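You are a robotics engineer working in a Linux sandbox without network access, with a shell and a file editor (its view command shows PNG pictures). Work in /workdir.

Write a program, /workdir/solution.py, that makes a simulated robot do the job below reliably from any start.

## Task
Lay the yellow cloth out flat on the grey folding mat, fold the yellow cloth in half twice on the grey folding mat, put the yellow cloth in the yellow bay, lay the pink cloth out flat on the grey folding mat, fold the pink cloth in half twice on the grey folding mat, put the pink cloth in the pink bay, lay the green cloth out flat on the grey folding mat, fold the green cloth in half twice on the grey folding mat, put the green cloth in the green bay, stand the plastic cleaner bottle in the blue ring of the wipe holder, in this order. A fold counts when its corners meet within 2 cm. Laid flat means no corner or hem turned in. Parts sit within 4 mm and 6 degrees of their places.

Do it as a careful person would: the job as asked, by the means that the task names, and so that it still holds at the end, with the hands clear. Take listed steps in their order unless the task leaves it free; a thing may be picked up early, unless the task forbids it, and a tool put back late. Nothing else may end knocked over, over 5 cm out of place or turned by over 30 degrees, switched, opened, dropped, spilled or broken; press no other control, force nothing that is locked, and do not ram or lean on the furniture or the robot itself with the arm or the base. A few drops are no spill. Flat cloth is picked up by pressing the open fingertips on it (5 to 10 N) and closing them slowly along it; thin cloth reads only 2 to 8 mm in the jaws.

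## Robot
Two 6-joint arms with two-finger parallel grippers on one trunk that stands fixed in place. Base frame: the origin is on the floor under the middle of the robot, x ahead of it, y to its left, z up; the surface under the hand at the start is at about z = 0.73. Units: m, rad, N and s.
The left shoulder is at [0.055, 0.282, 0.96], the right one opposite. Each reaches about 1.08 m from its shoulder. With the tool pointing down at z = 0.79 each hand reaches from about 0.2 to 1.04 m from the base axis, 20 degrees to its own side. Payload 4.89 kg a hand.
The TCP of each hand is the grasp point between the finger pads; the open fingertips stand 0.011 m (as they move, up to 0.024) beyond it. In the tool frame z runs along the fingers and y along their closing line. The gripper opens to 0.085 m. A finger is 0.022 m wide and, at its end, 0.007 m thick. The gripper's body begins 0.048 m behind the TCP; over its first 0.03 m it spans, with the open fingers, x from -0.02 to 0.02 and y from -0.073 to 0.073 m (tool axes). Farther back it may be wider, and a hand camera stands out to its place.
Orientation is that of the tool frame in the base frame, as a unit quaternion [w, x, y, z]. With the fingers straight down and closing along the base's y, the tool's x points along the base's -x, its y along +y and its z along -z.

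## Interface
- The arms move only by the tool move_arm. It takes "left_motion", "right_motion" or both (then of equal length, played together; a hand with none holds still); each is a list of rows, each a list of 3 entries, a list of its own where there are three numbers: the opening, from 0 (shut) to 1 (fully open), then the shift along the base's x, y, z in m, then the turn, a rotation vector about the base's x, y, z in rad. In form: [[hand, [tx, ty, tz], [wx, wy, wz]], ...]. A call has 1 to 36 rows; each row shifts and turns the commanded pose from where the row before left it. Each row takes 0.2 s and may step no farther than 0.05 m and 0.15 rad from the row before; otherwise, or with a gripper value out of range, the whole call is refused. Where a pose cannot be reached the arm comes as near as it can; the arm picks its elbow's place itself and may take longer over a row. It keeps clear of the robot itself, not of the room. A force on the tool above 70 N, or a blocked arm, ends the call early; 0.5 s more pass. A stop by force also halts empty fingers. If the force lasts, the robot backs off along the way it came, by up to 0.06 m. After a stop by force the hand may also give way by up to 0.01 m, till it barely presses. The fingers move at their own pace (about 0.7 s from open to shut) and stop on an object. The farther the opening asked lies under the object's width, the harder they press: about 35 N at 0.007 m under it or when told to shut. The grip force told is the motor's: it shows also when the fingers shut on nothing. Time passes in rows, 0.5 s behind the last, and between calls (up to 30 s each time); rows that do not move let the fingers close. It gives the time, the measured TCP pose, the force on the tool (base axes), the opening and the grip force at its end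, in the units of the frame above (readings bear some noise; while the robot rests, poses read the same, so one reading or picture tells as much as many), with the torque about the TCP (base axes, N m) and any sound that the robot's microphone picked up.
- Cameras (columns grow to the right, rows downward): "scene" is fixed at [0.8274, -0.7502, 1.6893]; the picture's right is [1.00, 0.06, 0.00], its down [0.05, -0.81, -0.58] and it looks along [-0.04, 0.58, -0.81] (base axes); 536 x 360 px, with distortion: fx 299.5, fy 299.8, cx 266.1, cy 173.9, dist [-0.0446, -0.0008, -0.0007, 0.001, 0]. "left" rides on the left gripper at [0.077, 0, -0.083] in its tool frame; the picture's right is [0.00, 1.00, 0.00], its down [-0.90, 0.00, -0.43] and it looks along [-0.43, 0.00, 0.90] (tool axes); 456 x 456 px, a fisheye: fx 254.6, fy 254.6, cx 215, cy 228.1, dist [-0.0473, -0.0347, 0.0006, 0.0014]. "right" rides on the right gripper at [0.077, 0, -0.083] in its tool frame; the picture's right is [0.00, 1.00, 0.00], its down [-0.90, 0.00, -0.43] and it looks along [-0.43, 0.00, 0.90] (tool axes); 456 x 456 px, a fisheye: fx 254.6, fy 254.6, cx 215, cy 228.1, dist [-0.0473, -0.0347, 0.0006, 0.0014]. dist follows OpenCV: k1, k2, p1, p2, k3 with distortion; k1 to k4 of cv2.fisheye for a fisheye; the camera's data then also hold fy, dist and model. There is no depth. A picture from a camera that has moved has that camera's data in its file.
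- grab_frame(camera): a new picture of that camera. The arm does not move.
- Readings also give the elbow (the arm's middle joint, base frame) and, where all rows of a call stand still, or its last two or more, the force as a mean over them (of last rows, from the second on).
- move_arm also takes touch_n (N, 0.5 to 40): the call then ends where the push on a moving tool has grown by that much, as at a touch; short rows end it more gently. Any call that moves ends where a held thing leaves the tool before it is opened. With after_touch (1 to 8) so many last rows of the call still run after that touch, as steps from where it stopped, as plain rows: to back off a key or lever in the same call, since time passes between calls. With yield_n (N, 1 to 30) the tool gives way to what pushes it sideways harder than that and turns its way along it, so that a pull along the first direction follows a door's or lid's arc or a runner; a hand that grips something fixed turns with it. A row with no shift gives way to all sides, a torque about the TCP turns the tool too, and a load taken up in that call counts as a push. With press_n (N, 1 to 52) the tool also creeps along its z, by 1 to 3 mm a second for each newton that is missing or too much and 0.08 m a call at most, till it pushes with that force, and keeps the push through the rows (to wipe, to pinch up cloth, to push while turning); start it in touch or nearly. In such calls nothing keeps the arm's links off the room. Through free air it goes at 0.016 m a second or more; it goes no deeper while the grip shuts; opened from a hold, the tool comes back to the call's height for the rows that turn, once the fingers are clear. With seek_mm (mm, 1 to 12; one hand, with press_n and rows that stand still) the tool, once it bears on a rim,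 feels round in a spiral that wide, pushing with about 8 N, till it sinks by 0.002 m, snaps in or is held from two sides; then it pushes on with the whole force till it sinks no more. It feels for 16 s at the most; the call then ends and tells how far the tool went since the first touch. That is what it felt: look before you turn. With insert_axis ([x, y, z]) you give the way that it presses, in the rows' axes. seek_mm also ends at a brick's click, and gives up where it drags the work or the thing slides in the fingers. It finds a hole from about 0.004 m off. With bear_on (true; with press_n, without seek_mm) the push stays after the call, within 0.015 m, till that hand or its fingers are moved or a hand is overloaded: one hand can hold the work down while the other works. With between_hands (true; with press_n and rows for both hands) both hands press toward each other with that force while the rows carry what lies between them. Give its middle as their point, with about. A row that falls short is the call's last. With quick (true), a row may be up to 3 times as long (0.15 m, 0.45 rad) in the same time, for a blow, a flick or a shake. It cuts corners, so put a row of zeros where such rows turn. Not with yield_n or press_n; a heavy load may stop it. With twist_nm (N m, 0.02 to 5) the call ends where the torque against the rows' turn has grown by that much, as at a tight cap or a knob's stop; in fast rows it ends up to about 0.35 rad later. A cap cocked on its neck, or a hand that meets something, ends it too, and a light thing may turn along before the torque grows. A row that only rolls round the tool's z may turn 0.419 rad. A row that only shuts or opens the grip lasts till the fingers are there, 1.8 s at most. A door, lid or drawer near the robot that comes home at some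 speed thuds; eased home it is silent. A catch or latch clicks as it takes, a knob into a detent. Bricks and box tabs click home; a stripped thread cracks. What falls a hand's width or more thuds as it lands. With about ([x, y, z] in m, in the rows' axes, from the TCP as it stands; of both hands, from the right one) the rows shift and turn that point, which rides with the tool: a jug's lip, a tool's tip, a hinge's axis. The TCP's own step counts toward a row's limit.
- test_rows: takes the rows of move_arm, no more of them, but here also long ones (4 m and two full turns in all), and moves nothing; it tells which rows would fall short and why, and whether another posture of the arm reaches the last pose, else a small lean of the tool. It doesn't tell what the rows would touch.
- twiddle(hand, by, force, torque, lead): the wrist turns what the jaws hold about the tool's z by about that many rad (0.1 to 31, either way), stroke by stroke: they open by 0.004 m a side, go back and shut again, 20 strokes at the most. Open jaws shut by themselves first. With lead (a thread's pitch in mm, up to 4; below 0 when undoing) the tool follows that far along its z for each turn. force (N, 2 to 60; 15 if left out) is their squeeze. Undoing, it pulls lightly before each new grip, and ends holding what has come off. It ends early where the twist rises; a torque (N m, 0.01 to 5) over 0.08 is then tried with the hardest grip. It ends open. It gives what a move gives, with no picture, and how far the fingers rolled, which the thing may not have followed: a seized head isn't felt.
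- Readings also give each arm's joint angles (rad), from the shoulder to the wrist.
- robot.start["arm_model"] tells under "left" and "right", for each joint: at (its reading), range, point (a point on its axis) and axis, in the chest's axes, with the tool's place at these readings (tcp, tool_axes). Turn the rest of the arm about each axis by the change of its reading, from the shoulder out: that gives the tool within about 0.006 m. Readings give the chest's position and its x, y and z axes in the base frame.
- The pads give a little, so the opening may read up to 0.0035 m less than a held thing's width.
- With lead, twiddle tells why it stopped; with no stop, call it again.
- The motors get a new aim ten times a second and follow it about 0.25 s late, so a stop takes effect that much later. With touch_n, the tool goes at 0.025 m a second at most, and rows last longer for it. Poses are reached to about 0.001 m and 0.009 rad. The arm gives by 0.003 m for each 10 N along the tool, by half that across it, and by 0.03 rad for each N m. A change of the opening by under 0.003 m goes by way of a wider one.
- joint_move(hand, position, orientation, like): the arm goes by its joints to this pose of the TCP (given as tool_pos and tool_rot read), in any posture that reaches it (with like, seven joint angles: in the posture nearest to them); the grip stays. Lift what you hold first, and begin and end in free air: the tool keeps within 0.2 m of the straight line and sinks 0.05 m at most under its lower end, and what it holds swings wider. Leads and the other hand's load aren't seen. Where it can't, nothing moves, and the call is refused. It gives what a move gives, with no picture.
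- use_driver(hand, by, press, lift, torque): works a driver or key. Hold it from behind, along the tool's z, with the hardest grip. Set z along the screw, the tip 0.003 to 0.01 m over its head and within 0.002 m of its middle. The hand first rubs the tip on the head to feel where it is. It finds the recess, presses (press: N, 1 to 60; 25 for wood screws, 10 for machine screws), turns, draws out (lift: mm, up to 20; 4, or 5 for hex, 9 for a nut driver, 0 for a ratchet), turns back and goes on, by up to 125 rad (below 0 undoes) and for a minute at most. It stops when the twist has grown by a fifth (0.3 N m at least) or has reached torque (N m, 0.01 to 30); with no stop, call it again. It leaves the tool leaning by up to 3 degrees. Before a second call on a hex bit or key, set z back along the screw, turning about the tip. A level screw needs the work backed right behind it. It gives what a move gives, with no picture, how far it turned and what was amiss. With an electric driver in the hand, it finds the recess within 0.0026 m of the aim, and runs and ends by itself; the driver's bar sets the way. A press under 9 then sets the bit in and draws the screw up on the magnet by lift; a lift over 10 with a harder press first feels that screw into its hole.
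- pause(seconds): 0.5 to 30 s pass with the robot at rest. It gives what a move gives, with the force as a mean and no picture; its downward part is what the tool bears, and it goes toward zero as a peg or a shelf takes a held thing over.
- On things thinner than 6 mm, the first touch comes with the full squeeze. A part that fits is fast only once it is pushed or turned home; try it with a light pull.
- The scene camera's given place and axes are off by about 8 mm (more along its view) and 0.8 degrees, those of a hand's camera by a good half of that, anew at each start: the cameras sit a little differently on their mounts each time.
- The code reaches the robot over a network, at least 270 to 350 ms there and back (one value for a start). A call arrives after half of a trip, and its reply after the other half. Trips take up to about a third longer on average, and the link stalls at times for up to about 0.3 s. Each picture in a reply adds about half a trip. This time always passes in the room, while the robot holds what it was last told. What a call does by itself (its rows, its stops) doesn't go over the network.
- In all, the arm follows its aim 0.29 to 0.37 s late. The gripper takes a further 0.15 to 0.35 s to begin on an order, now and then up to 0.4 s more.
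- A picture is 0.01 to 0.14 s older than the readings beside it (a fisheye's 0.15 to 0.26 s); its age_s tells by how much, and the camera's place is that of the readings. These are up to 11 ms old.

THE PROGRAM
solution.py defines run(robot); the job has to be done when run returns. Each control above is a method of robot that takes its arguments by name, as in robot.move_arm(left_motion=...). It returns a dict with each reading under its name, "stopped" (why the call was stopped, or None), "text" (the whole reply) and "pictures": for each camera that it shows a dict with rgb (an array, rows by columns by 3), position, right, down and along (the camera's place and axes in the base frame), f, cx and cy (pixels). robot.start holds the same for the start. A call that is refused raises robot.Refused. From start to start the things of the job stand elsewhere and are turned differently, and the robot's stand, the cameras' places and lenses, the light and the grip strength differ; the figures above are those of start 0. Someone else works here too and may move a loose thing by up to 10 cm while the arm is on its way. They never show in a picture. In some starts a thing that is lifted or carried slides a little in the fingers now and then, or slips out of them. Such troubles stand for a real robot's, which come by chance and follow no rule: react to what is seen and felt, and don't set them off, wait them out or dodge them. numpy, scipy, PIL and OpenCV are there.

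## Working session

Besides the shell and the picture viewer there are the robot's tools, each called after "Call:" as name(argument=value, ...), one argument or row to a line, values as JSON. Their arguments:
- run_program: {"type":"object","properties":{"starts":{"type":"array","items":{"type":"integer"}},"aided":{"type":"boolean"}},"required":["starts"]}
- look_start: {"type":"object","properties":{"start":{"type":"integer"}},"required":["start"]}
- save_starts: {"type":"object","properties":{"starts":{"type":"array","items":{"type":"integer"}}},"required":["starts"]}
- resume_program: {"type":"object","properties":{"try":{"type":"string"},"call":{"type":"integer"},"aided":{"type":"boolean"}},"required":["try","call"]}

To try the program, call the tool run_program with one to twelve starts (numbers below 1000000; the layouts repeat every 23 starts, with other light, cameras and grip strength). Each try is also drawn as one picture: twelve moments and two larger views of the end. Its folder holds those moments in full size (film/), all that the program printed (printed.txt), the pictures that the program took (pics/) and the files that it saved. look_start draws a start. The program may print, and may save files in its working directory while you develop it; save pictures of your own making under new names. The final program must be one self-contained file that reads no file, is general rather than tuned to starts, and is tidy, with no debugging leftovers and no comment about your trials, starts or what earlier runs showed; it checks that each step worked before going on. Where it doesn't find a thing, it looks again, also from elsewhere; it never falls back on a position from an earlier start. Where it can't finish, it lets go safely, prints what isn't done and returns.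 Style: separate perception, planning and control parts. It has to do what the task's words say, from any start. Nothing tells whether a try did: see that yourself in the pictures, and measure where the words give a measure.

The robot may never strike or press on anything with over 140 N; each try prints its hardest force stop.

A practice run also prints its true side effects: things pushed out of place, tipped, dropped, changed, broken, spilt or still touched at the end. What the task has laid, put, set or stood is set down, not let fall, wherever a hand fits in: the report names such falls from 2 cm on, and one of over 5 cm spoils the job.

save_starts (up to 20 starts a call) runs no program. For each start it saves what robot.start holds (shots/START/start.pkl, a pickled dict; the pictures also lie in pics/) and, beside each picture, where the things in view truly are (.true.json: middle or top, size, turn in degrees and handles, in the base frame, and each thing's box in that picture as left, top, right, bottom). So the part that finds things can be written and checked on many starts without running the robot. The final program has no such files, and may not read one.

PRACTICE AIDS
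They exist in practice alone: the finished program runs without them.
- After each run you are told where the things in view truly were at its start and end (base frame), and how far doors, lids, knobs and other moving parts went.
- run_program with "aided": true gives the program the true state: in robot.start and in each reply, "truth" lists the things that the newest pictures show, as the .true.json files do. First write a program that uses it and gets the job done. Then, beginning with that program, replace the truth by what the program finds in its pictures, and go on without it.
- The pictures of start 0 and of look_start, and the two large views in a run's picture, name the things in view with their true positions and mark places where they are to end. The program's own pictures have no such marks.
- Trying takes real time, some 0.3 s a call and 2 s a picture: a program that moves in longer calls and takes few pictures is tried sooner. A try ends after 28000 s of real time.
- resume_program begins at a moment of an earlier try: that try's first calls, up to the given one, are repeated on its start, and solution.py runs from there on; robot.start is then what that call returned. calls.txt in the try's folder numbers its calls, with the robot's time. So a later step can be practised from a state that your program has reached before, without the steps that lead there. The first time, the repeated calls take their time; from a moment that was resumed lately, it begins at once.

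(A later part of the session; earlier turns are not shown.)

```bash
cd /workdir; cat src/1_common.py src/2_perception.py
```

```text
"""Flattens three cloths, folds each twice, puts each in its bay and stands the bottle in its ring.

Three parts follow the shared helpers: perception (pictures to things on the table), planning
(things to grips and paths) and control (paths to robot calls, with a check after each step).
"""
from dataclasses import dataclass, field, replace
from itertools import combinations, product

import cv2
import numpy as np
from scipy.optimize import least_squares
from scipy.spatial.transform import Rotation
import time, pickle  #DBG
LOGF = []  #DBG
def log(*a):  #DBG
    if not LOGF: LOGF.append(open('log.txt', 'w'))  #DBG
    print(*[np.round(x, 4).tolist() if isinstance(x, np.ndarray) else round(float(x), 4) if isinstance(x, (float, np.floating)) else x for x in a], file=LOGF[0], flush=True)  #DBG
OPT = {}  #DBG

HANDS = ("left", "right")
SIDE = {"left": 1.0, "right": -1.0}
OTHER = {"left": "right", "right": "left"}
CLOTHS = ("yellow", "pink", "green")
UP = np.array([0.0, 0.0, 1.0])

TABLE_Z = 0.73
TABLE_MIDDLE, TABLE_HALF = np.array([0.9, -0.12]), np.array([0.33, 0.66])     # the part that is searched
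MAT_Z = TABLE_Z + 0.003
HOLDER_FLOOR_Z = TABLE_Z + 0.005
HOLDER_WALL = 0.013         # its thickness
BAY_FRAME = 0.015
BOTTLE_WIDTH = 0.05
CAP_HEIGHT = 0.122          # of the cap's middle over the bottle's foot
CLOTH_SIDE = 0.256
CLOTH_THICKNESS = 0.0012


def norm(v):
    return np.linalg.norm(v, axis=-1)


def unit(v):
    v = np.asarray(v, float)
    return v / np.maximum(norm(v), 1e-12)[..., None]


def heading(angle):
    return np.array([np.cos(angle), np.sin(angle)])


def bearing(v):
    return np.arctan2(v[..., 1], v[..., 0])


def wrap(angle, period=2 * np.pi):
    return (angle + period / 2) % period - period / 2


def perp(v):
    return np.array([-v[1], v[0]])


def turned(v, angle):
    return np.cos(angle) * v + np.sin(angle) * perp(v)


def cross(a, b):
    return a[..., 0] * b[..., 1] - a[..., 1] * b[..., 0]


def at(xy, z):
    return np.array([xy[0], xy[1], z])


def bell(x, width):
    return np.exp(-(x / width) ** 2)


@dataclass
class Square:
    """A square lying level at height z."""
    centre: np.ndarray
    yaw: float
    side: float
    z: float

    def point(self, ahead, left=0.0):
        return self.centre + ahead * heading(self.yaw) + left * perp(heading(self.yaw))

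    def normals(self):
        return np.array([heading(self.yaw + k * np.pi / 2) for k in range(4)])

    def outside(self, xy):
        """How far points lie outside the square; below zero inside it."""
        return ((np.asarray(xy) - self.centre) @ self.normals().T).max(-1) - self.side / 2


# ======================================================================================
# Perception
# ======================================================================================

# Hue, its tolerance (degrees) and the least saturation of each colour.
COLOURS = {"yellow": (47, 17, 0.38), "pink": (338, 24, 0.2), "green": (138, 35, 0.24),
           "blue": (212, 22, 0.4), "orange": (14, 14, 0.55)}


class View:
    """One picture with its camera model; mount is the camera's shift and turn in its own axes."""

    def __init__(self, camera, picture, mount=np.zeros(6)):
        self.camera = camera
        self.rgb = np.asarray(picture["rgb"])
        self.fisheye = picture.get("model") == "fisheye"
        self.focal = np.array([picture["f"], picture.get("fy", picture["f"])])
        self.centre = np.array([picture["cx"], picture["cy"]])
        self.dist = np.array(picture.get("dist", np.zeros(5)), float)
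        self.given_place = np.array(picture["position"], float)
        self.given_axes = Rotation.from_matrix([picture["right"], picture["down"], picture["along"]]).as_matrix()
        self.correct(mount)

    def correct(self, mount):
        self.place = self.given_place + mount[:3] @ self.given_axes
        self.axes = Rotation.from_rotvec(mount[3:]).as_matrix().T @ self.given_axes

    def project(self, points):
        x, y, z = np.moveaxis((np.asarray(points, float) - self.place) @ self.axes.T, -1, 0)
        k = self.dist
        if self.fisheye:
            r = np.maximum(np.hypot(x, y), 1e-9)
            angle = np.arctan2(r, z)
            t = np.minimum(angle, 1.25) ** 2
            scale = angle * (1 + t * (k[0] + t * (k[1] + t * (k[2] + t * k[3])))) / r
            u, v = x * scale, y * scale
        else:
            x, y = x / np.maximum(z, 1e-3), y / np.maximum(z, 1e-3)
            t = np.minimum(x * x + y * y, 2.5)
            scale = 1 + t * (k[0] + t * (k[1] + t * k[4]))
            u = x * scale + 2 * k[2] * x * y + k[3] * (t + 2 * x * x)
            v = y * scale + k[2] * (t + 2 * y * y) + 2 * k[3] * x * y
        return np.stack([u, v], -1) * self.focal + self.centre

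    def rays(self, pixels):
        pixels = np.asarray(pixels, float).reshape(-1, 1, 2)
        matrix = np.array([[self.focal[0], 0, self.centre[0]], [0, self.focal[1], self.centre[1]], [0, 0, 1]])
        undistort = cv2.fisheye.undistortPoints if self.fisheye else cv2.undistortPoints
        flat = undistort(pixels, matrix, self.dist)[:, 0]
        return unit(np.c_[flat, np.ones(len(flat))] @ self.axes)

    def on_plane(self, pixels, z):
        rays = self.rays(pixels)
        return (self.place + rays * ((z - self.place[2]) / rays[:, 2])[:, None])[:, :2]


class Grid:
    """A top view of part of the table: rows run along -x, columns along -y."""

    def __init__(self, centre, half, step):
        half = np.broadcast_to(half, 2)
        self.step = step
        self.corner = np.asarray(centre[:2], float) + half
        self.shape = tuple(int(round(2 * h / step)) for h in half)

    def xy(self, pixels):
        return self.corner - np.asarray(pixels, float)[..., ::-1] * self.step

    def pixels(self, xy):
        return ((self.corner - np.asarray(xy, float)) / self.step)[..., ::-1]

    def warp(self, view, z, cell=8):
        """The picture as it would look from above if all that it shows lay at height z."""
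        rows, cols = (n // cell + 3 for n in self.shape)
        xy = self.xy(np.moveaxis(np.indices((rows, cols))[::-1], 0, -1) * cell - (cell + 1) / 2)
        coarse = view.project(np.dstack([xy, np.full((rows, cols), z)])).astype(np.float32)
        fine = cv2.resize(coarse, None, fx=cell, fy=cell)[cell:cell + self.shape[0], cell:cell + self.shape[1]]
        return cv2.remap(view.rgb, np.ascontiguousarray(fine), None, cv2.INTER_LINEAR).astype(np.float32)

    def fill(self, mask, square, value, margin=0.0):
        reach = square.side / 2 + margin
        corners = [square.point(a * reach, b * reach) for a, b in ((1, 1), (1, -1), (-1, -1), (-1, 1))]
        cv2.fillPoly(mask, [np.round(self.pixels(corners)).astype(np.int32)], value)


def sample(image, pixels):
    return cv2.remap(image, np.asarray(pixels, np.float32), None, cv2.INTER_LINEAR)


def balanced(image):
    """The picture with the colour cast of its greys taken out, scaled to 0..1."""
    few = image[::5, ::5].reshape(-1, 3).astype(np.float32)
    grey = few[(few.min(1) > 40) & (few.max(1) < 245) & (np.ptp(few, axis=1) < 0.2 * few.max(1))]
    gain = 1 / np.median(grey / grey.mean(1, keepdims=True), axis=0) if len(grey) > 50 else np.ones(3)
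    return (image * (gain / 255).astype(np.float32)).astype(np.float32)


def colour_mask(image, colour):
    """Where a balanced picture has this colour; a blurred border is cut halfway."""
    hue, tolerance, saturation = COLOURS[colour]
    h, s, v = cv2.split(cv2.cvtColor(cv2.GaussianBlur(image, (0, 0), 0.8), cv2.COLOR_RGB2HSV))
    loose = (np.abs(wrap(h - hue, 360)) < tolerance) & (v > 0.07)
    core = loose & (s > saturation)
    if core.sum() < 20:
        return core.astype(np.uint8)
    chroma = s * v
    mask = loose & ((chroma > 0.5 * np.median(chroma[core])) | (s > 0.8 * np.median(s[core])))
    return mask.astype(np.uint8) & cv2.dilate(core.astype(np.uint8), np.ones((5, 5)))


def blobs(mask):
    """The outer contours of a mask, the largest first."""
    return sorted(cv2.findContours(mask, cv2.RETR_EXTERNAL, cv2.CHAIN_APPROX_NONE)[0],
                  key=cv2.contourArea, reverse=True)


def area_of(polygon):
    return cross(polygon, np.roll(polygon, -1, 0)).sum() / 2


def outline_of(mask, grid):
    """The border of the largest blob: smoothed, counterclockwise, a point each millimetre."""
    found = blobs(mask)
    if not found or cv2.contourArea(found[0]) * grid.step ** 2 < 0.002:
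        return None
    points = grid.xy(found[0][:, 0])
    points = sum(w * np.roll(points, k, 0) for k, w in zip(range(-2, 3), (1, 2, 3, 2, 1))) / 9
    points = points if area_of(points) > 0 else points[::-1]
    closed = np.vstack([points, points[:1]])
    run = np.r_[0, np.cumsum(norm(np.diff(closed, axis=0)))]
    even = np.linspace(0, run[-1], int(run[-1] / 0.001), endpoint=False)
    points = np.c_[np.interp(even, run, closed[:, 0]), np.interp(even, run, closed[:, 1])]
    along = unit(np.roll(points, -2, 0) - np.roll(points, 2, 0))
    return points + 0.5 * grid.step * np.c_[along[:, 1], -along[:, 0]]


def fit_line(points):
    """A point on the line through the points, and its direction from the first toward the last."""
    x, y, px, py = cv2.fitLine((points * 1000).astype(np.float32), cv2.DIST_HUBER, 1.0, 0.01, 0.01).ravel()
    direction = np.array([x, y], float)
    return np.array([px, py], float) / 1000, direction * (1 if direction @ (points[-1] - points[0]) > 0 else -1)


def meet(line, other):
    (p, d), (q, e) = line, other
    return p + d * cross(q - p, e) / (cross(d, e) or 1e-9)


def triangulate(places, rays):
    """The point nearest to all the rays, and its greatest distance from one of them."""
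    across = [np.eye(3) - np.outer(ray, ray) for ray in rays]
    point = np.linalg.lstsq(sum(across), sum(m @ p for m, p in zip(across, places)), rcond=None)[0]
    return point, max(norm(m @ (point - p)) for m, p in zip(across, places))


# ---------------------------------------------------------------- the mat and the cameras

def find_mat(view):
    """The large plain light square on the table, roughly."""
    grid = Grid(TABLE_MIDDLE, TABLE_HALF, 0.003)
    top = cv2.GaussianBlur(grid.warp(view, TABLE_Z), (0, 0), 0.8)
    grey = top.mean(2)
    plain = np.ptp(top, axis=2) < 0.22 * grey
    best, best_fill = None, 0.85
    for level in range(70, 220, 15):
        mask = cv2.morphologyEx((plain & (grey > level)).astype(np.uint8), cv2.MORPH_OPEN, np.ones((9, 9)))
        for contour in blobs(mask):
            box = grid.xy(cv2.boxPoints(cv2.minAreaRect(contour)))
            sides = norm(box[1:3] - box[:2])
            fill = cv2.contourArea(contour) * grid.step ** 2 / max(sides.max(), 1e-3) ** 2
            if 1.05 * CLOTH_SIDE < sides.min() and sides.max() < 1.8 * CLOTH_SIDE and fill > best_fill:
                best = Square(box.mean(0), wrap(bearing(box[1] - box[0]), np.pi / 2), sides.mean(), MAT_Z)
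                best_fill = fill
    return best


def mat_edge_pixels(view, mat, span):
    """Pixels where the light mat meets the dark table, and the number of the side that each lies on."""
    grey = view.rgb.astype(np.float32).mean(2)
    chroma = np.ptp(view.rgb, axis=2).astype(np.float32)
    across = np.arange(-span, span, 0.0005)
    pixels, sides = [], []
    for side, normal in enumerate(mat.normals()):
        feet = mat.centre + mat.side * (normal / 2 + np.outer(np.linspace(-0.46, 0.46, 24), perp(normal)))
        xy = feet[:, None] + across[:, None] * normal
        scan = view.project(np.dstack([xy, np.full(xy.shape[:2], mat.z)]))
        level, tint = sample(grey, scan), sample(chroma, scan)
        drop = -cv2.Sobel(cv2.GaussianBlur(level, (13, 1), 2.0), cv2.CV_32F, 1, 0, ksize=1)
        for i, j in enumerate(drop.argmax(1)):
            if not 9 <= j < len(across) - 9:
                continue
            inner, outer = level[i, j - 9], level[i, j + 9]
            if 0.25 * inner < outer < 0.75 * inner and tint[i, j - 9:j + 9].max() < 0.22 * inner:
                before, peak, after = drop[i, j - 1:j + 2]
                shift = 0.5 * (before - after) / min(before - 2 * peak + after, -1e-6)
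                pixels.append(scan[i, j] + shift * (scan[i, j + 1] - scan[i, j]))
                sides.append(side)
    return np.reshape(pixels, (-1, 2)), np.array(sides, int)


def calibrate(views, mat):
    """Fits the mat (at its known height) and the hand cameras' mounts to the mat's edges in the views."""
    guess = np.r_[mat.centre, mat.yaw, mat.side, np.zeros(12)]
    doubt = np.r_[np.ones(4), ([0.004] * 3 + [0.007] * 3) * 2]

    def apply(x):
        mounts = {"left": x[4:10], "right": x[10:]}
        for view in views:
            view.correct(mounts[view.camera])
        return Square(x[:2], x[2], x[3], mat.z), mounts

    def misfit(x, edges):
        square = apply(x)[0]
        parts = [(x - guess) / doubt]
        for view, (pixels, sides) in zip(views, edges):
            if len(sides):
                out = ((view.on_plane(pixels, mat.z) - square.centre) * square.normals()[sides]).sum(1)
                parts.append((out - square.side / 2) / 0.001)
        return np.concatenate(parts)

    x = guess
    for span in (0.024, 0.009):
        square = apply(x)[0]
        edges = [mat_edge_pixels(view, square, span) for view in views]
        x = least_squares(misfit, x, args=(edges,), loss="cauchy", f_scale=100 * span, x_scale=0.003, max_nfev=15).x
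    return apply(x)


# ---------------------------------------------------------------- cloth

@dataclass
class Tip:
    """A point where a cloth's outline turns sharply outward."""
    xy: np.ndarray
    legs: np.ndarray        # the directions in which the outline leaves it
    angle: float            # between the legs
    straight: float         # how far both legs run straight
    height: float = 0.0     # above the surface

    @property
    def outward(self):
        return -unit(self.legs.sum(0))

    @property
    def cornerness(self):
        """0..1: how much it looks like a real corner of the cloth lying flat."""
        square = bell(self.angle - np.pi / 2, 0.3)
        return square * min(self.straight / 0.04, 1) * (0.3 + 0.7 * bell(max(self.height, 0), 0.012))


def find_tips(outline):
    ahead, behind = np.roll(outline, -10, 0) - outline, outline - np.roll(outline, 10, 0)
    turn = wrap(bearing(ahead) - bearing(behind))
    peaks = (turn > 0.5) & (turn >= np.max([np.roll(turn, k) for k in range(-9, 10)], axis=0))
    tips = []
    for i in np.flatnonzero(peaks):
        lines, straight = [], []
        for way in (1, -1):
            leg = outline[(i + way * np.arange(4, 70)) % len(outline)]
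            point, direction = fit_line(leg[:19])
            strays = np.abs(cross(leg - point, direction)) > 0.001 + 0.08 * norm(leg - leg[0])
            lines.append((point, direction))
            straight.append(0.001 * (4 + np.argmax(np.r_[strays, True])))
        legs = np.array([direction for _, direction in lines])
        apex = meet(*lines)
        sharp = norm(apex - outline[i]) < 0.0045
        tips.append(Tip(apex if sharp else outline[i], legs, np.arccos(np.clip(legs[0] @ legs[1], -1, 1)),
                        min(straight) * (1 if sharp else 0.4)))
    return tips


def pair_tips(views, tip_sets, z):
    """The tips that both views show, placed in space."""
    matches = []
    for (i, a), (j, b) in product(*map(enumerate, tip_sets)):
        if norm(a.xy - b.xy) < 0.04 and a.outward @ b.outward > 0.6:
            rays = [unit(at(tip.xy, z) - view.place) for tip, view in zip((a, b), views)]
            point, miss = triangulate([view.place for view in views], rays)
            if miss < 0.003 and -0.007 < point[2] - z < 0.05:
                matches.append((miss + 0.1 * abs(point[2] - z), i, j, point))
    tips, used = [], set()
    for _, i, j, point in sorted(matches, key=lambda match: match[0]):
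        if not used & {(0, i), (1, j)}:
            used |= {(0, i), (1, j)}
            a, b = tip_sets[0][i], tip_sets[1][j]
            angle = max(a.angle, b.angle, key=lambda value: abs(value - np.pi / 2))
            tips.append(Tip(point[:2], unit(a.legs + b.legs), (a.angle + b.angle + angle) / 3,
                            (a.straight + b.straight) / 2, point[2] - z))
    return tips


@dataclass
class Quad:
    """Four straight sides fitted to an outline."""
    corners: np.ndarray     # counterclockwise
    gaps: np.ndarray        # from each corner to the outline
    stray: float            # the outline's greatest distance from the sides

    @property
    def centre(self):
        return self.corners.mean(0)

    @property
    def sides(self):
        return norm(np.roll(self.corners, -1, 0) - self.corners)

    @property
    def middles(self):
        return (np.roll(self.corners, -1, 0) + self.corners) / 2

    @property
    def normals(self):
        along = unit(np.roll(self.corners, -1, 0) - self.corners)
        return np.c_[along[:, 1], -along[:, 0]]

    @property
    def skew(self):
        return np.abs((self.normals * np.roll(self.normals, 1, 0)).sum(1)).max()


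def fit_quad(outline):
    box = cv2.boxPoints(cv2.minAreaRect((outline * 1000).astype(np.float32))).astype(float) / 1000
    quad = Quad(box if area_of(box) > 0 else box[::-1], np.zeros(4), 0.0)
    for _ in range(2):
        lines = []
        nearest = (outline @ quad.normals.T - (quad.middles * quad.normals).sum(1)).argmax(1)
        for k in range(4):
            along = (outline - quad.middles[k]) @ perp(quad.normals[k])
            points = outline[(nearest == k) & (np.abs(along) < 0.42 * quad.sides[k])]
            lines.append(fit_line(points) if len(points) > 20 else (quad.middles[k], perp(quad.normals[k])))
        quad.corners = np.array([meet(lines[k - 1], lines[k]) for k in range(4)])
    quad.gaps = norm(outline[:, None] - quad.corners).min(0)
    quad.stray = np.abs((outline @ quad.normals.T - (quad.middles * quad.normals).sum(1)).max(1)).max()
    return quad


@dataclass
class Cloth:
    """A cloth as seen from above."""
    outline: np.ndarray
    tips: list
    shade: np.ndarray       # the shadow beside each point of the outline: hardly any where a hem lies flat
    others: np.ndarray      # points of the other cloths nearby

    def __post_init__(self):
        self.area = area_of(self.outline)
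        moments = cv2.moments((self.outline * 1000).astype(np.float32))
        self.centre = np.array([moments["m10"], moments["m01"]]) / moments["m00"] / 1000
        self.quad = fit_quad(self.outline)

    def depth(self, xy):
        """How far a point lies inside the outline."""
        contour = (self.outline * 1000).astype(np.float32)
        return cv2.pointPolygonTest(contour, tuple(float(v) * 1000 for v in xy), True) / 1000

    def index(self, xy):
        return int(norm(self.outline - xy).argmin())

    def border(self, a, b):
        """The numbers of the outline's points from a to b, the shorter way round."""
        first, count = self.index(a), len(self.outline)
        span = (self.index(b) - first + count // 2) % count - count // 2
        return (first + np.arange(0, span + np.sign(span + 0.5), np.sign(span + 0.5)).astype(int)) % count

    def run(self, tip, way):
        """The outline from a tip on (way: 1 or -1), as far as it goes without a bend."""
        points = self.outline[(self.index(tip.xy) + way * np.arange(int(1000 * CLOTH_SIDE))) % len(self.outline)]
        course = bearing(points[14:] - points[:-14])[3:]
        bends = np.abs(wrap(course - course[6])) > 0.33
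        return points[:10 + np.argmax(np.r_[bends, True])]

    def room(self, xy):
        """How far a point is from the other cloths."""
        return norm(self.others - xy).min() if len(self.others) else 1.0


def edge_shade(views, outline, z):
    """How much darker the surface is right beside each point of an outline than a little farther out."""
    along = unit(np.roll(outline, -4, 0) - np.roll(outline, 4, 0))
    out = np.c_[along[:, 1], -along[:, 0]]
    xy = outline[:, None] + np.arange(0.001, 0.018, 0.001)[:, None] * out[:, None]
    shades, facing = [], []
    for view in views:
        level = sample(view.rgb.max(2).astype(np.float32), view.project(np.dstack([xy, np.full(xy.shape[:2], z)])))
        level = cv2.GaussianBlur(level, (1, 13), 0, sigmaY=3)
        shades.append(1 - level[:, :6].min(1) / np.maximum(level[:, 11:].mean(1), 1))
        facing.append(((view.place[:2] - outline) * out).sum(1))
    return np.clip(np.where(facing[0] > facing[1], *shades), 0, 0.4)


def cloth_mask(top, colour, grid, bay):
    """Where a top view has this colour, less the narrow frame of the bay that has it too."""
    mask = cv2.morphologyEx(colour_mask(top, colour), cv2.MORPH_CLOSE, np.ones((3, 3)))
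    away = np.ones(grid.shape, np.uint8)
    grid.fill(away, bay, 0, HOLDER_WALL)
    if (mask > away).any():
        width = int(1.7 * BAY_FRAME / grid.step) | 1
        away |= cv2.morphologyEx(mask, cv2.MORPH_OPEN, np.ones((width, width)))
    return mask & away


def find_cloth(views, colour, grid, z, bays):
    """The cloth of this colour in two views."""
    tops = [balanced(grid.warp(view, z + CLOTH_THICKNESS)) for view in views]
    masks = [cloth_mask(top, colour, grid, bays[colour]) for top in tops]
    both = outline_of(masks[0] & masks[1], grid)
    if both is None:
        return None
    tips = pair_tips(views, [find_tips(outline_of(mask, grid)) for mask in masks], z + CLOTH_THICKNESS)
    for tip in find_tips(both):
        if all(norm(tip.xy - known.xy) > 0.015 for known in tips):
            tips.append(replace(tip, straight=0.5 * tip.straight, height=0.01))
    others = np.zeros((0, 2))
    for other in set(CLOTHS) - {colour}:
        mask = colour_mask(np.ascontiguousarray(tops[0][::4, ::4]), other)
        points = grid.xy(4 * np.argwhere(cv2.morphologyEx(mask, cv2.MORPH_OPEN, np.ones((3, 3))))[:, ::-1])
        others = np.vstack([others, points[bays[other].outside(points) > HOLDER_WALL]])
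    return Cloth(both, tips, edge_shade(views, both, z), others)


def spot_cloth(views, colour, bay):
    """The middle of the largest patch of this colour on the table in any of the views."""
    grid = Grid(TABLE_MIDDLE, TABLE_HALF, 0.004)
    patches = []
    for view in views:
        mask = cloth_mask(balanced(grid.warp(view, TABLE_Z + 0.01)), colour, grid, bay)
        patches += blobs(cv2.morphologyEx(mask, cv2.MORPH_OPEN, np.ones((5, 5))))[:1]
    patch = max(patches, key=cv2.contourArea, default=None)
    if patch is None or cv2.contourArea(patch) * grid.step ** 2 < 0.003:
        return None
    return grid.xy(patch[:, 0].mean(0))


def is_flat(cloth):
    """Whether all four hems lie out straight at their full length."""
    quad = cloth.quad
    return (quad.sides.min() > CLOTH_SIDE - 0.012 and quad.sides.max() < 1.1 * CLOTH_SIDE and quad.skew < 0.12
            and quad.gaps.max() < 0.008 and quad.stray < 0.009)


def is_folded(cloth, folds):
    """Whether the outline is that of the cloth halved once or twice, with its layers on each other."""
    quad = cloth.quad
    sides = np.roll(quad.sides, -quad.sides.argmin())
    excess = sides - CLOTH_SIDE / np.array([2, folds, 2, folds])
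    return (excess.min() > -0.014 and excess.max() < 0.013 and quad.skew < 0.15
            and quad.gaps.max() < 0.014 and quad.stray < 0.012)


def is_stowed(views, colour, bay):
    """Whether a folded cloth covers the middle of its bay and keeps within the walls."""
    grid = Grid(bay.centre, bay.side / 2 + 0.04, 0.001)
    masks = [colour_mask(balanced(grid.warp(view, bay.z + 0.004)), colour) for view in views]
    middle, within = np.zeros((2, *grid.shape), np.uint8)
    grid.fill(middle, bay, 1, -BAY_FRAME - 0.003)
    grid.fill(within, bay, 1, 0.004)
    covered, beyond = (masks[0] & masks[1] & middle).sum(), ((masks[0] & masks[1]) > within).sum()
    log('STOWED', covered * grid.step ** 2 / (CLOTH_SIDE / 2) ** 2, beyond * grid.step ** 2)  #DBG
    return covered * grid.step ** 2 > 0.7 * (CLOTH_SIDE / 2) ** 2 and beyond * grid.step ** 2 < 0.0002


# ---------------------------------------------------------------- the holder and the bottle

def find_bay(view, colour):
    """The square that a frame of this colour marks on the holder's floor."""
    grid = Grid(TABLE_MIDDLE, TABLE_HALF, 0.0015)
    mask = colour_mask(balanced(grid.warp(view, HOLDER_FLOOR_Z)), colour)
    count, labels, boxes, _ = cv2.connectedComponentsWithStats(1 - mask, connectivity=4)
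    for label in range(1, count):
        if 0.008 < boxes[label, cv2.CC_STAT_AREA] * grid.step ** 2 < 0.04:
            outline = outline_of((labels == label).astype(np.uint8), grid)
            quad = fit_quad(outline)
            if np.ptp(quad.sides) < 0.012 and quad.skew < 0.1 and quad.stray < 0.008:
                yaw = np.angle(np.exp(4j * bearing(quad.normals)).sum()) / 4
                return Square(quad.centre, yaw, quad.sides.mean() + 2 * BAY_FRAME, HOLDER_FLOOR_Z)
    return None


def coloured_blobs(view, colour):
    mask = colour_mask(balanced(view.rgb), colour)
    return [contour for contour in blobs(mask) if cv2.contourArea(contour) > 12]


@dataclass
class Ring:
    centre: np.ndarray
    radius: float           # outside
    top: float


def find_ring(views, near):
    """Fits an upright cylinder to the blue patch near a point, as all the views show it."""
    borders = []
    for view in views:
        for contour in coloured_blobs(view, "blue"):
            pixels = contour[:, 0].astype(float)
            xy = view.on_plane(pixels, HOLDER_FLOOR_Z + 0.02)
            if 0.002 < abs(area_of(xy)) < 0.012 and norm(xy.mean(0) - near) < 0.3:
                borders.append((view, pixels + 0.5 * unit(pixels - pixels.mean(0)), xy.mean(0)))
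                break
    if not borders:
        return None
    feet = np.vstack([view.on_plane(pixels, HOLDER_FLOOR_Z) for view, pixels, _ in borders])
    slopes = np.vstack([view.on_plane(pixels, HOLDER_FLOOR_Z + 1) for view, pixels, _ in borders]) - feet

    def misfit(x):
        rise = np.clip(((x[:2] - feet) * slopes).sum(1) / (slopes ** 2).sum(1), 0, x[3])
        return norm(feet + rise[:, None] * slopes - x[:2]) - x[2]

    fit = least_squares(misfit, [*borders[0][2], 0.035, 0.03], loss="soft_l1", f_scale=0.001)
    return Ring(fit.x[:2], fit.x[2], HOLDER_FLOOR_Z + fit.x[3]) if np.median(np.abs(fit.fun)) < 0.003 else None


def find_cap(views):
    """The middle of the bottle's orange cap, from the two views that place it best."""
    sights = []
    for view in views:
        for contour in coloured_blobs(view, "orange")[:8]:
            moments = cv2.moments(contour)
            middle = np.array([moments["m10"], moments["m01"]]) / moments["m00"]
            width = np.sqrt(moments["m00"] + len(contour) / 2) / view.focal[0]
            sights.append((view, view.rays(middle)[0], width))
    best, least = None, np.inf
    for pair in combinations(sights, 2):
        (a, ray_a, _), (b, ray_b, _) = pair
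        parallax = norm(np.cross(ray_a, ray_b))
        if a is b or parallax < 0.2:
            continue
        point, miss = triangulate([a.place, b.place], [ray_a, ray_b])
        widths = [width * (point - view.place) @ ray for view, ray, width in pair]
        on_table = (np.abs(point[:2] - TABLE_MIDDLE) < TABLE_HALF).all() and -0.01 < point[2] - TABLE_Z < 0.22
        if on_table and miss < 0.015 and 0.016 < min(widths) and max(widths) < 0.04:
            doubt = (miss + 0.004 * sum(norm(point - view.place) for view in (a, b))) / parallax
            if doubt < least:
                best, least = point, doubt
    return best
```

```bash
cd /workdir; cat src/3_planning.py
```

```text
# ======================================================================================
# Planning
# ======================================================================================

OPEN = 0.085
PINCH_GAP = 0.038           # fingers that start closer together often slide over the cloth
SHOULDER = {hand: np.array([0.06, 0.42 * SIDE[hand], 0.96]) for hand in HANDS}
UPPER_ARM, FOREARM, WRIST_OFFSET, WRIST_LINK, TOOL_LENGTH = 0.425, 0.392, 0.134, 0.1, 0.242
YAW_RANGE = 2.6             # how far a hand may be turned from its arm's heading
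SHELF = np.array([0.775, 0.5])      # the arms stay out of the room beyond this x and y
LEVEL = np.zeros(2)

# Balls that cover a hand with its camera: x, y, z in the tool frame, and the radius.
HAND_BALLS = np.array([[0, 0.018, 0, 0.02], [0, -0.018, 0, 0.02], [0, 0.048, -0.055, 0.025],
                       [0, -0.048, -0.055, 0.025], [0, 0, -0.1, 0.048], [0, 0, -0.16, 0.048],
                       [0.072, 0, -0.1, 0.038], [-0.04, 0, -0.125, 0.038], [0, 0, -0.26, 0.062]])


def tip_length(gap):
    """How far the fingertips stand beyond the TCP."""
    return 0.024 - 0.013 * (gap / OPEN) ** 2.5


def lean_matrix(lean):
    return cv2.Rodrigues(np.array([lean[1], -lean[0], 0.0]))[0]


@dataclass
class Pose:
    """A hand pointing down, turned by yaw, its fingers then swung toward lean by |lean| rad.

    The fingers close across heading(yaw); the camera sits behind them, seen along that heading.
    """
    pos: np.ndarray
    yaw: float
    gap: float
    lean: np.ndarray

    @classmethod
    def measured(cls, position, quaternion, gap, near_yaw):
        axes = Rotation.from_quat(np.roll(quaternion, -1)).as_matrix()
        lean = unit(axes[:2, 2]) * np.arccos(np.clip(-axes[2, 2], -1, 1))
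        yaw = bearing(-lean_matrix(lean).T @ axes[:, 0])
        return cls(np.array(position, float), near_yaw + wrap(yaw - near_yaw), gap, lean)

    @property
    def axes(self):
        c, s = heading(self.yaw)
        return lean_matrix(self.lean) @ np.array([[-c, -s, 0], [-s, c, 0], [0, 0, -1]])

    @property
    def axis(self):
        return -lean_matrix(self.lean)[:, 2]

    @property
    def tip(self):
        return self.pos + tip_length(self.gap) * self.axis

    def moved(self, shift=0.0, gap=None):
        return replace(self, pos=self.pos + shift, gap=self.gap if gap is None else gap)

    def toward(self, goal, share):
        return Pose(self.pos + share * (goal.pos - self.pos), self.yaw + share * (goal.yaw - self.yaw),
                    goal.gap, self.lean + share * (goal.lean - self.lean))


def finger_dip(pose):
    """How far the lowest corner of a leaning hand's fingertips lies under their middle."""
    return 0.011 * abs(pose.axes[2, 0]) + (pose.gap / 2 + 0.007) * abs(pose.axes[2, 1])


def arm_heading(hand, point):
    out = point[:2] - SHOULDER[hand][:2]
    return bearing(out) + SIDE[hand] * np.arcsin(WRIST_OFFSET / max(norm(out), 0.14))


def wrist_points(hand, pose):
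    """The three wrist joints, from the hand back to the forearm."""
    axis = pose.axis
    flange = pose.pos - TOOL_LENGTH * axis
    x, y = perp(heading(arm_heading(hand, flange)))
    middle = flange - WRIST_LINK * unit([-axis[2] * y, axis[2] * x, axis[0] * y - axis[1] * x])
    return flange, middle, middle + SIDE[hand] * WRIST_OFFSET * np.array([x, y, 0])


def spare_reach(hand, pose):
    return UPPER_ARM + FOREARM - norm(wrist_points(hand, pose)[2] - SHOULDER[hand])


def arm_balls(hand, pose):
    """Balls that cover a hand, its wrist and its forearm."""
    flange, middle, wrist = wrist_points(hand, pose)
    span, back = norm(SHOULDER[hand] - wrist), unit(SHOULDER[hand] - wrist)
    cosine = min((FOREARM ** 2 + span ** 2 - UPPER_ARM ** 2) / (2 * FOREARM * span), 1)
    forearm = cosine * back + np.sqrt(1 - cosine ** 2) * unit(UP - back[2] * back)
    links = [flange, middle, (middle + wrist) / 2, wrist] + [wrist + s * forearm for s in (0.08, 0.16, 0.24)]
    return (np.vstack([pose.pos + HAND_BALLS[:, :3] @ pose.axes.T, links]),
            np.r_[HAND_BALLS[:, 3], np.full(len(links), 0.062)])


def reaching(hand, tip, yaw, gap, lean=LEVEL, way=None, spare=0.012):
    """The pose with the fingertips at tip, leaned further (toward way) as far as the reach needs."""
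    way = heading(arm_heading(hand, tip)) if way is None else way
    for extra in np.arange(0, 1.0, 0.03):
        pose = Pose(tip, yaw, gap, lean + extra * way)
        pose = pose.moved(-tip_length(gap) * pose.axis)
        if spare_reach(hand, pose) >= spare:
            break
    return pose


def steps(poses, stages, stride=0.045):
    """Both hands' poses, row by row, through the stages; a stage maps hands to their next poses."""
    for stage in stages:
        goal = {**poses, **stage}
        count = int(np.ceil(max(max(norm(goal[h].pos - poses[h].pos) / stride, 1,
                                    (abs(goal[h].yaw - poses[h].yaw) + norm(goal[h].lean - poses[h].lean)) / 0.145)
                                for h in HANDS)))
        for i in range(1, count + 1):
            yield {hand: poses[hand].toward(goal[hand], i / count) for hand in HANDS}
        poses = goal


def lay_track(hang, brush, last=0.003):
    """The fingertips' distance from their end and their height while they lay hanging cloth down.

    The track starts flat enough for the surface to brush the hem backward.
    """
    return [(hang + brush, hang + 0.02), (hang + brush - 0.07, hang - 0.03), (0.025, last + 0.017), (0.0, last)]


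def peg_track(hang, brush):
    """A lay that overshoots and comes back, which brushes the flap in front of the fingers outward."""
    back = OPT.get('back', 0.015)
    return lay_track(hang, brush)[:2] + [(0.01, 0.036), (-back, 0.028), (-back, 0.028), (-back, 0.015), (0.0, 0.003)]


@dataclass
class Grip:
    """A pinch. Its directions are those at pick-up; they turn with the hand."""
    xy: np.ndarray          # where the fingertips come down, midway between them
    ridge: np.ndarray       # along the pleat that they raise
    facing: np.ndarray      # what has to point forward when the cloth is laid
    inward: np.ndarray      # the step to a second try
    gap: float = PINCH_GAP
    stroke: np.ndarray = None       # draws the pleat flat on letting go
    lean: np.ndarray = field(default_factory=LEVEL.copy)
    drift: np.ndarray = None        # the hand's shift while the fingers shut
    force: float = 9.0


@dataclass
class Handling:
    """One go at a cloth. Approach, lift and lay are lists of stages."""
    grips: dict
    approach: list
    lift: list
    lay: list
    strokes: dict           # with which the hands flatten their pleats as they let go
    way: np.ndarray         # in which the cloth is laid
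    stretch: float = 0.0    # how far two hands may part to pull the cloth taut before they lay it


class Planner:
    """Finds poses and paths that the arms can reach without meeting each other, the bottle or the shelf."""

    def __init__(self):
        self.mat = None
        self.bays = {}
        self.cap = None
        self.random = np.random.default_rng(0)

    # ------------------------------------------------------------ free motion

    def clear(self, poses):
        balls = {hand: arm_balls(hand, pose) for hand, pose in poses.items()}
        for hand, (points, radii) in balls.items():
            pose = poses[hand]
            if spare_reach(hand, pose) < 0.002 or abs(pose.yaw - arm_heading(hand, pose.pos)) > YAW_RANGE:
                return False
            if (norm(np.maximum(SHELF - points[:, :2], 0)) < radii + 0.005).any():
                return False
            if self.cap is not None:
                over = np.maximum(points[:, 2] - self.cap[2], 0)
                if (np.hypot(norm(points[:, :2] - self.cap[:2]), over) < radii + 0.035).any():
                    return False
        if len(balls) < 2:
            return True
        (a, a_radii), (b, b_radii) = balls.values()
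        return (norm(a[:, None] - b) - a_radii[:, None] - b_radii).min() > 0.012

    def passable(self, poses, stages):
        return all(self.clear(row) for row in list(steps(poses, stages))[:0:-2])

    def park(self, hand):
        return reaching(hand, np.array([0.6, 0.42 * SIDE[hand] - 0.04, TABLE_Z + 0.27]), 0.0, OPEN)

    def route(self, poses, goal):
        """Stages through free air to the goal, or None."""
        parked = {hand: self.park(hand) for hand in HANDS}
        for via in ([], *([{hand: pose}] for hand, pose in goal.items()), [parked]):
            if self.passable(poses, via + [{**poses, **goal}]):
                return via + [{**poses, **goal}]
        return None

    def lookout(self, hand, xy, yaw=0.0, height=0.235):
        """A pose over a spot, drawn back toward the robot as far as it takes to be clear."""
        for back in np.arange(0, 0.3, 0.03):
            pose = reaching(hand, at(xy, TABLE_Z + height) - [back, 0, 0], yaw, OPEN)
            if self.clear({hand: pose}):
                break
        return pose

    def watch(self):
        """Both hands over the mat, where their cameras see all of it."""
        return {hand: self.lookout(hand, self.mat.centre + [0.01, 0.11 * SIDE[hand]]) for hand in HANDS}

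    def calibration_poses(self):
        return [{hand: self.lookout(hand, self.mat.centre + [-0.06, apart * SIDE[hand]], yaw * SIDE[hand], height)
                 for hand in HANDS} for apart, yaw, height in ((0.16, 0.9, 0.26), (0.13, -0.9, 0.19))]

    def viewpoints(self, xy, hand=None):
        """A hand and two goals from which its camera sees a spot, with the other hand away."""
        hand = hand or ("left" if xy[1] > self.mat.centre[1] else "right")
        middle = np.clip(xy, [0.6, -0.6], [0.92, SHELF[1] - 0.2])
        return hand, [{hand: self.lookout(hand, middle + [0, side * SIDE[hand]]), OTHER[hand]: self.park(OTHER[hand])}
                      for side in (0.07, -0.07)]

    # ------------------------------------------------------------ pinching and laying

    def floor(self, grip):
        """The height of the surface under a grip, or None where a finger would meet a wall of the holder."""
        reach = grip.gap / 2 + 0.007
        points = np.array([grip.xy + a * 0.011 * grip.ridge + b * reach * perp(grip.ridge)
                           for a in (-1, 1) for b in np.linspace(-1, 1, 5)])
        outside = np.min([bay.outside(points) for bay in self.bays.values()], axis=0)
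        if outside.min() > HOLDER_WALL + 0.004:
            return self.mat.z
        return HOLDER_FLOOR_Z if outside.max() < -0.003 else None

    def pinch_poses(self, hand, grip):
        """The poses just over the cloth in which a hand can make this grip."""
        ahead, z = arm_heading(hand, grip.xy), self.floor(grip)
        for yaw in ahead + wrap(bearing(grip.ridge) + np.array([0, np.pi]) - ahead) if z else ():
            way = heading(ahead + wrap(yaw - ahead, np.pi))
            pose = reaching(hand, at(grip.xy, z + 0.003), yaw, grip.gap, grip.lean, way, spare=0.006)
            if norm(pose.lean - grip.lean) < 0.45 and self.clear({hand: pose}):
                yield pose.moved(finger_dip(pose) * UP)

    def approach(self, poses, pinches):
        over = {hand: reaching(hand, pose.tip + 0.07 * UP, pose.yaw, pose.gap, pose.lean) for hand, pose in pinches.items()}
        stages = self.route(poses, {**{hand: self.park(hand) for hand in HANDS}, **over})
        return stages and stages + [{hand: pose.moved(0.01 * UP) for hand, pose in pinches.items()}, pinches]

    def carry(self, poses, grips, end, way, track, z=None, tilt=0.0, stretch=0.0):
        """The go that lifts the cloth at these grips and lays it toward way along a track, or None.

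        The point midway between the hands ends at end, and the hands then lean ahead by tilt.
        """
        z = self.mat.z if z is None else z
        middle = np.mean([grip.xy for grip in grips.values()], axis=0)
        facing = sum(grip.facing for grip in grips.values())
        if len(grips) == 2:
            normal = perp(grips["left"].xy - middle)
            facing = normal * np.sign(normal @ facing)
        turn = wrap(bearing(way) - bearing(facing))
        spins = {hand: turn + wrap(bearing(way) - bearing(grip.facing) - turn) for hand, grip in grips.items()}

        def held(pinches, point, share=1.0, lean=LEVEL):
            stage = {}
            for hand, grip in grips.items():
                pose = reaching(hand, point + at(turned(grip.xy - middle, share * turn), 0),
                                pinches[hand].yaw + share * spins[hand], 0.0, turned(grip.lean, share * turn) + lean)
                stage[hand] = pose.moved(finger_dip(pose) * UP)
            return stage

        choices = [dict(zip(grips, choice)) for choice in product(*(self.pinch_poses(*item) for item in grips.items()))]
        for pinches in sorted(choices, key=lambda choice: sum(abs(pose.yaw + 0.6 * SIDE[hand]) for hand, pose in choice.items())):
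            points = [at(end - back * way, z + height) for back, height in track]
            lay = [held(pinches, point, lean=-way * tilt * (1 - back / track[0][0])) for point, (back, _) in zip(points, track)]
            if not (self.clear(pinches) and all(self.clear(stage) for stage in lay)):
                continue
            raised = at(middle, min(z + 0.13, points[0][2]))
            shares = (0.0, 0.35, 0.7) if abs(turn) > 0.4 else (0.0,)
            lift = [held(pinches, raised + share * (points[0] - raised), share) for share in shares] + lay[:1]
            approach = self.approach(poses, pinches)
            if approach and self.passable(approach[-3], approach[-2:] + lift + lay[1:]):
                strokes = {hand: turned(grip.stroke, spins[hand]) for hand, grip in grips.items() if grip.stroke is not None}
                return Handling(grips, approach, lift, lay[1:], strokes, way, stretch)
        return None

    # ------------------------------------------------------------ laying flat

    def lanes(self):
        """The end and the direction of each line along which a cloth can be drawn out over the mat."""
        for slant, side in product((0.65, -0.65, 0.0), (1, -1)):
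            way = side * heading(self.mat.yaw + np.pi / 2 + slant)
            middle = self.mat.point(-0.025, 0.005) if slant else self.mat.point(-0.05, 0.06)
            yield middle + 0.155 * way, way

    def trail(self, poses, grip, cloth):
        """One hand lifts the cloth and draws it out in a line, so that its corners show."""
        def cost(hand, end, way):
            crowded = min(cloth.room(end - back * way) for back in (0, 0.1, 0.2, 0.3, 0.36)) < 0.07
            far = max(norm(xy - SHOULDER[hand][:2]) for xy in (grip.xy, end, end - 0.37 * way))
            return abs(wrap(bearing(way) - bearing(grip.facing))) / 2 + 5 * norm(end - 0.37 * way - grip.xy) + 5 * crowded + 8 * far

        for hand, (end, way) in sorted(product(HANDS, self.lanes()), key=lambda choice: cost(choice[0], *choice[1])):
            found = self.carry(poses, {hand: grip}, end, way, lay_track(0.32, 0.05))
            if found:
                return found
        return None

    def spread(self, poses, option):
        """Two hands lift the cloth, pull it taut and lay it over the mat."""
        for pair in sorted((option.grips, option.grips[::-1]), key=lambda pair: pair[1].xy[1] - pair[0].xy[1]):
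            grips = dict(zip(HANDS, pair))
            line = pair[0].xy - pair[1].xy
            if abs(wrap(bearing(line) - self.mat.yaw - np.pi / 2)) > 1.95:
                continue
            side = np.sign(cross(pair[0].facing + pair[1].facing, line))
            end = self.mat.point((0.04 if option.pegged else 0.07) * side - 0.012, max(norm(line) - CLOTH_SIDE, 0) / 2)
            found = self.carry(poses, grips, end, side * heading(self.mat.yaw),
                               peg_track(0.21, 0.04) if option.pegged else lay_track(0.22, 0.045),
                               stretch=max(option.span - norm(line), 0))
            if found:
                return found
        return None

    def stretched(self, lay, top, taut):
        """The stages of a lay for hands that have parted from top to taut; it shifts clear of the holder."""
        apart = unit(top["left"].tip - top["right"].tip)
        before, after = ((poses["left"].tip - poses["right"].tip) @ apart for poses in (top, taut))
        gained = max(after - before - 0.004, 0)
        aside = (max(before + gained, CLOTH_SIDE) - max(before, CLOTH_SIDE)) / 2
        log('STRETCH', after, gained)  #DBG
        return [{hand: reaching(hand, pose.tip + (SIDE[hand] * gained / 2 + aside) * apart, pose.yaw, pose.gap, pose.lean)
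                 for hand, pose in stage.items()} for stage in lay]

    def flatten(self, poses, cloth, held, missed):
        """The most promising next go at a cloth that is not flat.

        Held are the points by which it was last laid, missed those where pinches have failed since.
        """
        def rank(option):
            misses = sum(norm(grip.xy - xy) < 0.012 for grip in option.grips for xy in missed)
            return option.score * 0.3 ** misses * np.exp(0.15 * self.random.standard_normal())

        options = sorted(flattening_options(cloth, held), key=rank, reverse=True)
        log('options', [(o.kind, round(float(o.score), 2)) for o in options[:6]])  #DBG
        for option in options:
            found = self.spread(poses, option) if len(option.grips) == 2 else self.trail(poses, option.grips[0], cloth)
            if found:
                log('chosen', option.kind + '%.2f' % option.score, {h: (np.round(g.xy, 3).tolist(), round(float(bearing(g.ridge)), 2)) for h, g in found.grips.items()})  #DBG
                return found
        return None

    # ------------------------------------------------------------ folding and putting away

    def first_fold(self, poses, cloth):
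        """Both hands lift the cloth by its middle line and lay it down doubled, turned to suit the next fold.

        The half that ends underneath is left a little longer, so that its hem can be pinched.
        """
        quad = cloth.quad
        sides = {hand: np.argmax(SIDE[hand] * quad.normals @ perp(heading(self.mat.yaw))) for hand in HANDS}
        along = unit(quad.middles[sides["left"]] - quad.middles[sides["right"]])
        for slant, side in product((0.9, 0.7, -0.9, -0.7), (-1, 1)):
            facing, way = -side * perp(along), side * heading(self.mat.yaw + slant)
            grips = {hand: Grip(quad.middles[k] - 0.014 * SIDE[hand] * along - OPT.get('ledge', 0.004) * facing, along, facing,
                                -0.008 * SIDE[hand] * along) for hand, k in sides.items()}
            found = self.carry(poses, grips, self.mat.point(-0.012) + 0.045 * way, way, lay_track(0.11, 0.06, 0.005))
            if found:
                log('chosen', 'F1', {h: (np.round(g.xy, 3).tolist(), round(float(bearing(g.ridge)), 2)) for h, g in found.grips.items()})  #DBG
                return found
        return None

    def second_fold(self, poses, cloth, crease):
        """Both hands lift the doubled cloth by its middle line; its crease lies toward crease.

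        They lean apart, so that the outer corners of the fingertips pinch right at the cloth's edges.
        """
        quad = cloth.quad
        first = np.argmax(quad.normals @ crease)
        along = unit(quad.middles[first] - quad.middles[first - 2])
        ends = [(quad.middles[first], along, 0.006), (quad.middles[first - 2], -along, OPT.get('inset2', 0.004))]
        ends.sort(key=lambda end: -end[0][1])
        for lean, side, slant in product((0.25, 0.32, 0.4), (1, -1), (0.0, 0.4, -0.4)):
            way = side * heading(self.mat.yaw + slant)
            facing = perp(along) * np.sign(perp(along) @ way)
            grips = {hand: Grip(xy - (inset + 0.011) * out, out, facing, -0.003 * out, lean=-lean * out, force=OPT.get('force2', 9.0))
                     for hand, (xy, out, inset) in zip(HANDS, ends)}
            found = self.carry(poses, grips, self.mat.point(-0.02) + 0.045 * way, way, lay_track(0.11, 0.06, 0.007))
            if found:
                log('chosen', 'F2', {h: (np.round(g.xy, 3).tolist(), round(float(bearing(g.ridge)), 2)) for h, g in found.grips.items()})  #DBG
                return found
        return None

    def stow(self, poses, cloth, crease, bay):
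        """One hand lifts the folded cloth by its crease and lays it in the middle of its bay.

        One finger holds the layers still while the other, on the mat, pushes the crease up against it.
        """
        side = np.argmax(cloth.quad.normals @ crease)
        out = cloth.quad.normals[side]
        bite = OPT.get('bite', 0.034)
        gap = bite + 0.008
        grip = Grip(cloth.quad.middles[side] + (gap / 2 - bite) * out, perp(out), out, -0.004 * out, gap,
                    lean=-0.06 * out, drift=-gap / 2 * out)
        for way in sorted(bay.normals(), key=lambda way: -way @ out):
            found = self.carry(poses, {"right": grip}, bay.centre + 0.034 * way, way, lay_track(0.1, 0.05, 0.01), bay.z, 0.4)
            if found:
                log('chosen', 'ST', {h: (np.round(g.xy, 3).tolist(), round(float(bearing(g.ridge)), 2)) for h, g in found.grips.items()})  #DBG
                return found
        return None

    # ------------------------------------------------------------ the bottle

    def bottle_pose(self, foot, gap, lean):
        """The right hand round the body of an upright bottle whose foot is at this point."""
        yaw = arm_heading("right", foot) + 0.03
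        return Pose(foot + 0.078 * UP, yaw, gap, lean * heading(yaw))

    def bottle_lean(self, foot):
        """The least lean with which the right hand reaches the bottle and can lift it, or None."""
        for lean in np.arange(0.75, 1.2, 0.025):
            if all(spare_reach("right", self.bottle_pose(foot + rise * UP, OPEN, lean)) > 0.003 for rise in (0, 0.04)):
                return lean
        return None


@dataclass
class Option:
    """A way to take hold of a cloth: one grip to trail it by, or two to spread it by."""
    score: float
    grips: list
    span: float = 0.0       # up to which two hands may part
    pegged: bool = False
    kind: str = ''  #DBG


def corner_grip(tip, facing):
    """A pleat along the line that halves a corner."""
    out = tip.outward
    return Grip(tip.xy - 0.021 * out, out, facing, -0.009 * out, stroke=0.014 * out)


def hem_grip(xy, out, facing):
    """A pleat across a hem, just inside it."""
    return Grip(xy - 0.011 * out, out, facing, -0.008 * out, stroke=0.008 * out)


def peg_grip(xy, front, aside):
    """A pleat along the front hem, right at its end: the cloth then hangs at its full width, as if pegged out."""
    return Grip(xy - (PINCH_GAP / 2 + OPT.get('stub', 0.012)) * front - 0.011 * aside, aside, front, -0.005 * (front + aside),
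                stroke=(0.03 + OPT.get('back', 0.015)) * front + 0.003 * aside)


def corner_beliefs(cloth, held):
    """Each tip with the belief (0..1) that it is one of the cloth's four corners."""
    def hung(points):
        """How far points lie from the line between the held ones."""
        line = np.linspace(held[0], held[-1], 20)
        return norm(points[..., None, :] - line).min(-1)

    for tip in cloth.tips:
        pleated = 0.45 * bell(tip.angle - 0.8, 0.35) * min(tip.straight / 0.025, 1)
        # Only a corner gets this far from the rest of the cloth, and a corner hangs lowest.
        far_out = 0.7 * np.clip((norm(cloth.outline - tip.xy).max() / CLOTH_SIDE - 1.1) / 0.15, 0, 1)
        lowest = 0.45 * bell(hung(cloth.outline).max() - hung(tip.xy), 0.012) if held else 0.0
        belief = 1 - (1 - max(tip.cornerness, pleated, 0.04)) * (1 - max(far_out, lowest) * (tip.angle < 2.1))
        yield belief * (1.0 if cloth.room(tip.xy - 0.02 * tip.outward) > 0.04 else 0.1), tip


def front_of(cloth, a, b):
    """Across the line between two points, away from the cloth's middle."""
    normal = perp(unit(a - b))
    return normal * (1 if normal @ (a - cloth.centre) > 0 else -1)


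def pair_option(cloth, a, b, belief):
    """Spreading the cloth by two tips, taken for the ends of one hem."""
    distance, along, front = norm(a.xy - b.xy), unit(a.xy - b.xy), front_of(cloth, a.xy, b.xy)
    border = cloth.border(a.xy, b.xy)
    bulge = (cloth.outline[border] - a.xy) @ front
    score = (belief * (0.25 + 0.75 * bell(max(bulge.max(), 0), 0.03)) * (0.4 + 0.6 * bell(distance - CLOTH_SIDE, 0.04))
             * (0.6 + 0.4 * np.mean(cloth.shade[border] < 0.12)))
    grips, pegs = [], 0
    for tip, aside in ((a, along), (b, -along)):
        hem, flank = sorted(tip.legs, key=lambda leg: leg @ aside)
        if abs(tip.angle - np.pi / 2) < 0.35 and tip.straight > 0.02 and hem @ aside < -0.5 and flank @ front < 0:
            own_front = unit(-flank + np.sign(perp(hem) @ -flank) * perp(hem))
            grips.append(peg_grip(tip.xy, own_front, perp(own_front) * np.sign(perp(own_front) @ -hem)))
            pegs += 1
        else:
            grips.append(corner_grip(tip, turned(tip.outward, np.pi / 4 * np.sign(cross(aside, front)))))
    taut = distance > 0.98 * CLOTH_SIDE and np.abs(bulge).max() < 0.006
    return Option(score, grips, 0.0 if taut else 1.36 * CLOTH_SIDE, pegs == 2,
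                  kind='P%d_' % pegs,  #DBG
                  )


def kite_options(cloth, head, tail, belief):
    """Spreading a drawn-out cloth by one end and by a hem near the other, which lets a free corner hang lowest."""
    for way in (1, -1):
        run = cloth.run(tail, way)
        length = norm(run[-1] - run[0])
        if length > 0.045:
            i = max(min(len(run) - 24, 150), 35)
            out = -way * perp(unit(run[min(i + 9, len(run) - 1)] - run[i - 9]))
            along = unit(head.xy - run[i])
            front = perp(along) * np.sign(perp(along) @ out)
            yield Option(0.5 * belief * (0.4 + 0.6 * bell(tail.angle - np.pi / 2, 0.4)) * min(0.3 + length / 0.14, 1.2),
                         [corner_grip(head, front), hem_grip(run[i], out, front)], 1.36 * CLOTH_SIDE,
                         kind='K',  #DBG
                         )


def flattening_options(cloth, held):
    cover = cloth.area / CLOTH_SIDE ** 2
    crumpled = np.clip((0.7 - cover) / 0.2, 0.1, 1)
    corners = list(corner_beliefs(cloth, held))
    for belief, tip in corners:
        again = any(norm(tip.xy - xy) < 0.05 for xy in held)
        yield Option((0.02 + 0.13 * belief) * crumpled * (0.3 if again else 1), [corner_grip(tip, -tip.outward)],
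                     kind='T',  #DBG
                     )
    for angle in (0.0, np.pi / 2, 0.8, -0.8):
        yield Option(0.002, [Grip(cloth.centre, heading(angle), heading(angle), 0.01 * heading(angle))],
                     kind='C',  #DBG
                     )
    for (belief_a, a), (belief_b, b) in combinations(corners, 2):
        distance, belief = norm(a.xy - b.xy) / CLOTH_SIDE, np.sqrt(belief_a * belief_b)
        if 0.72 < distance < 1.1:
            yield pair_option(cloth, a, b, belief * (0.6 + cover))
        elif distance > 1.12:
            yield from kite_options(cloth, a, b, belief * crumpled)
            yield from kite_options(cloth, b, a, belief * crumpled)
        # Held by a corner and by any far point, the cloth lets a neighbour of that corner hang lowest.
        if distance > 0.55 and not all(any(norm(tip.xy - xy) < 0.05 for xy in held) for tip in (a, b)):
            front = front_of(cloth, a.xy, b.xy)
            yield Option((0.17 * max(belief_a, belief_b) + 0.1 * belief) * min(distance + 0.1, 1) * crumpled,
                         [corner_grip(a, front), corner_grip(b, front)], 1.36 * CLOTH_SIDE,
                         kind='S',  #DBG
                         )
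```

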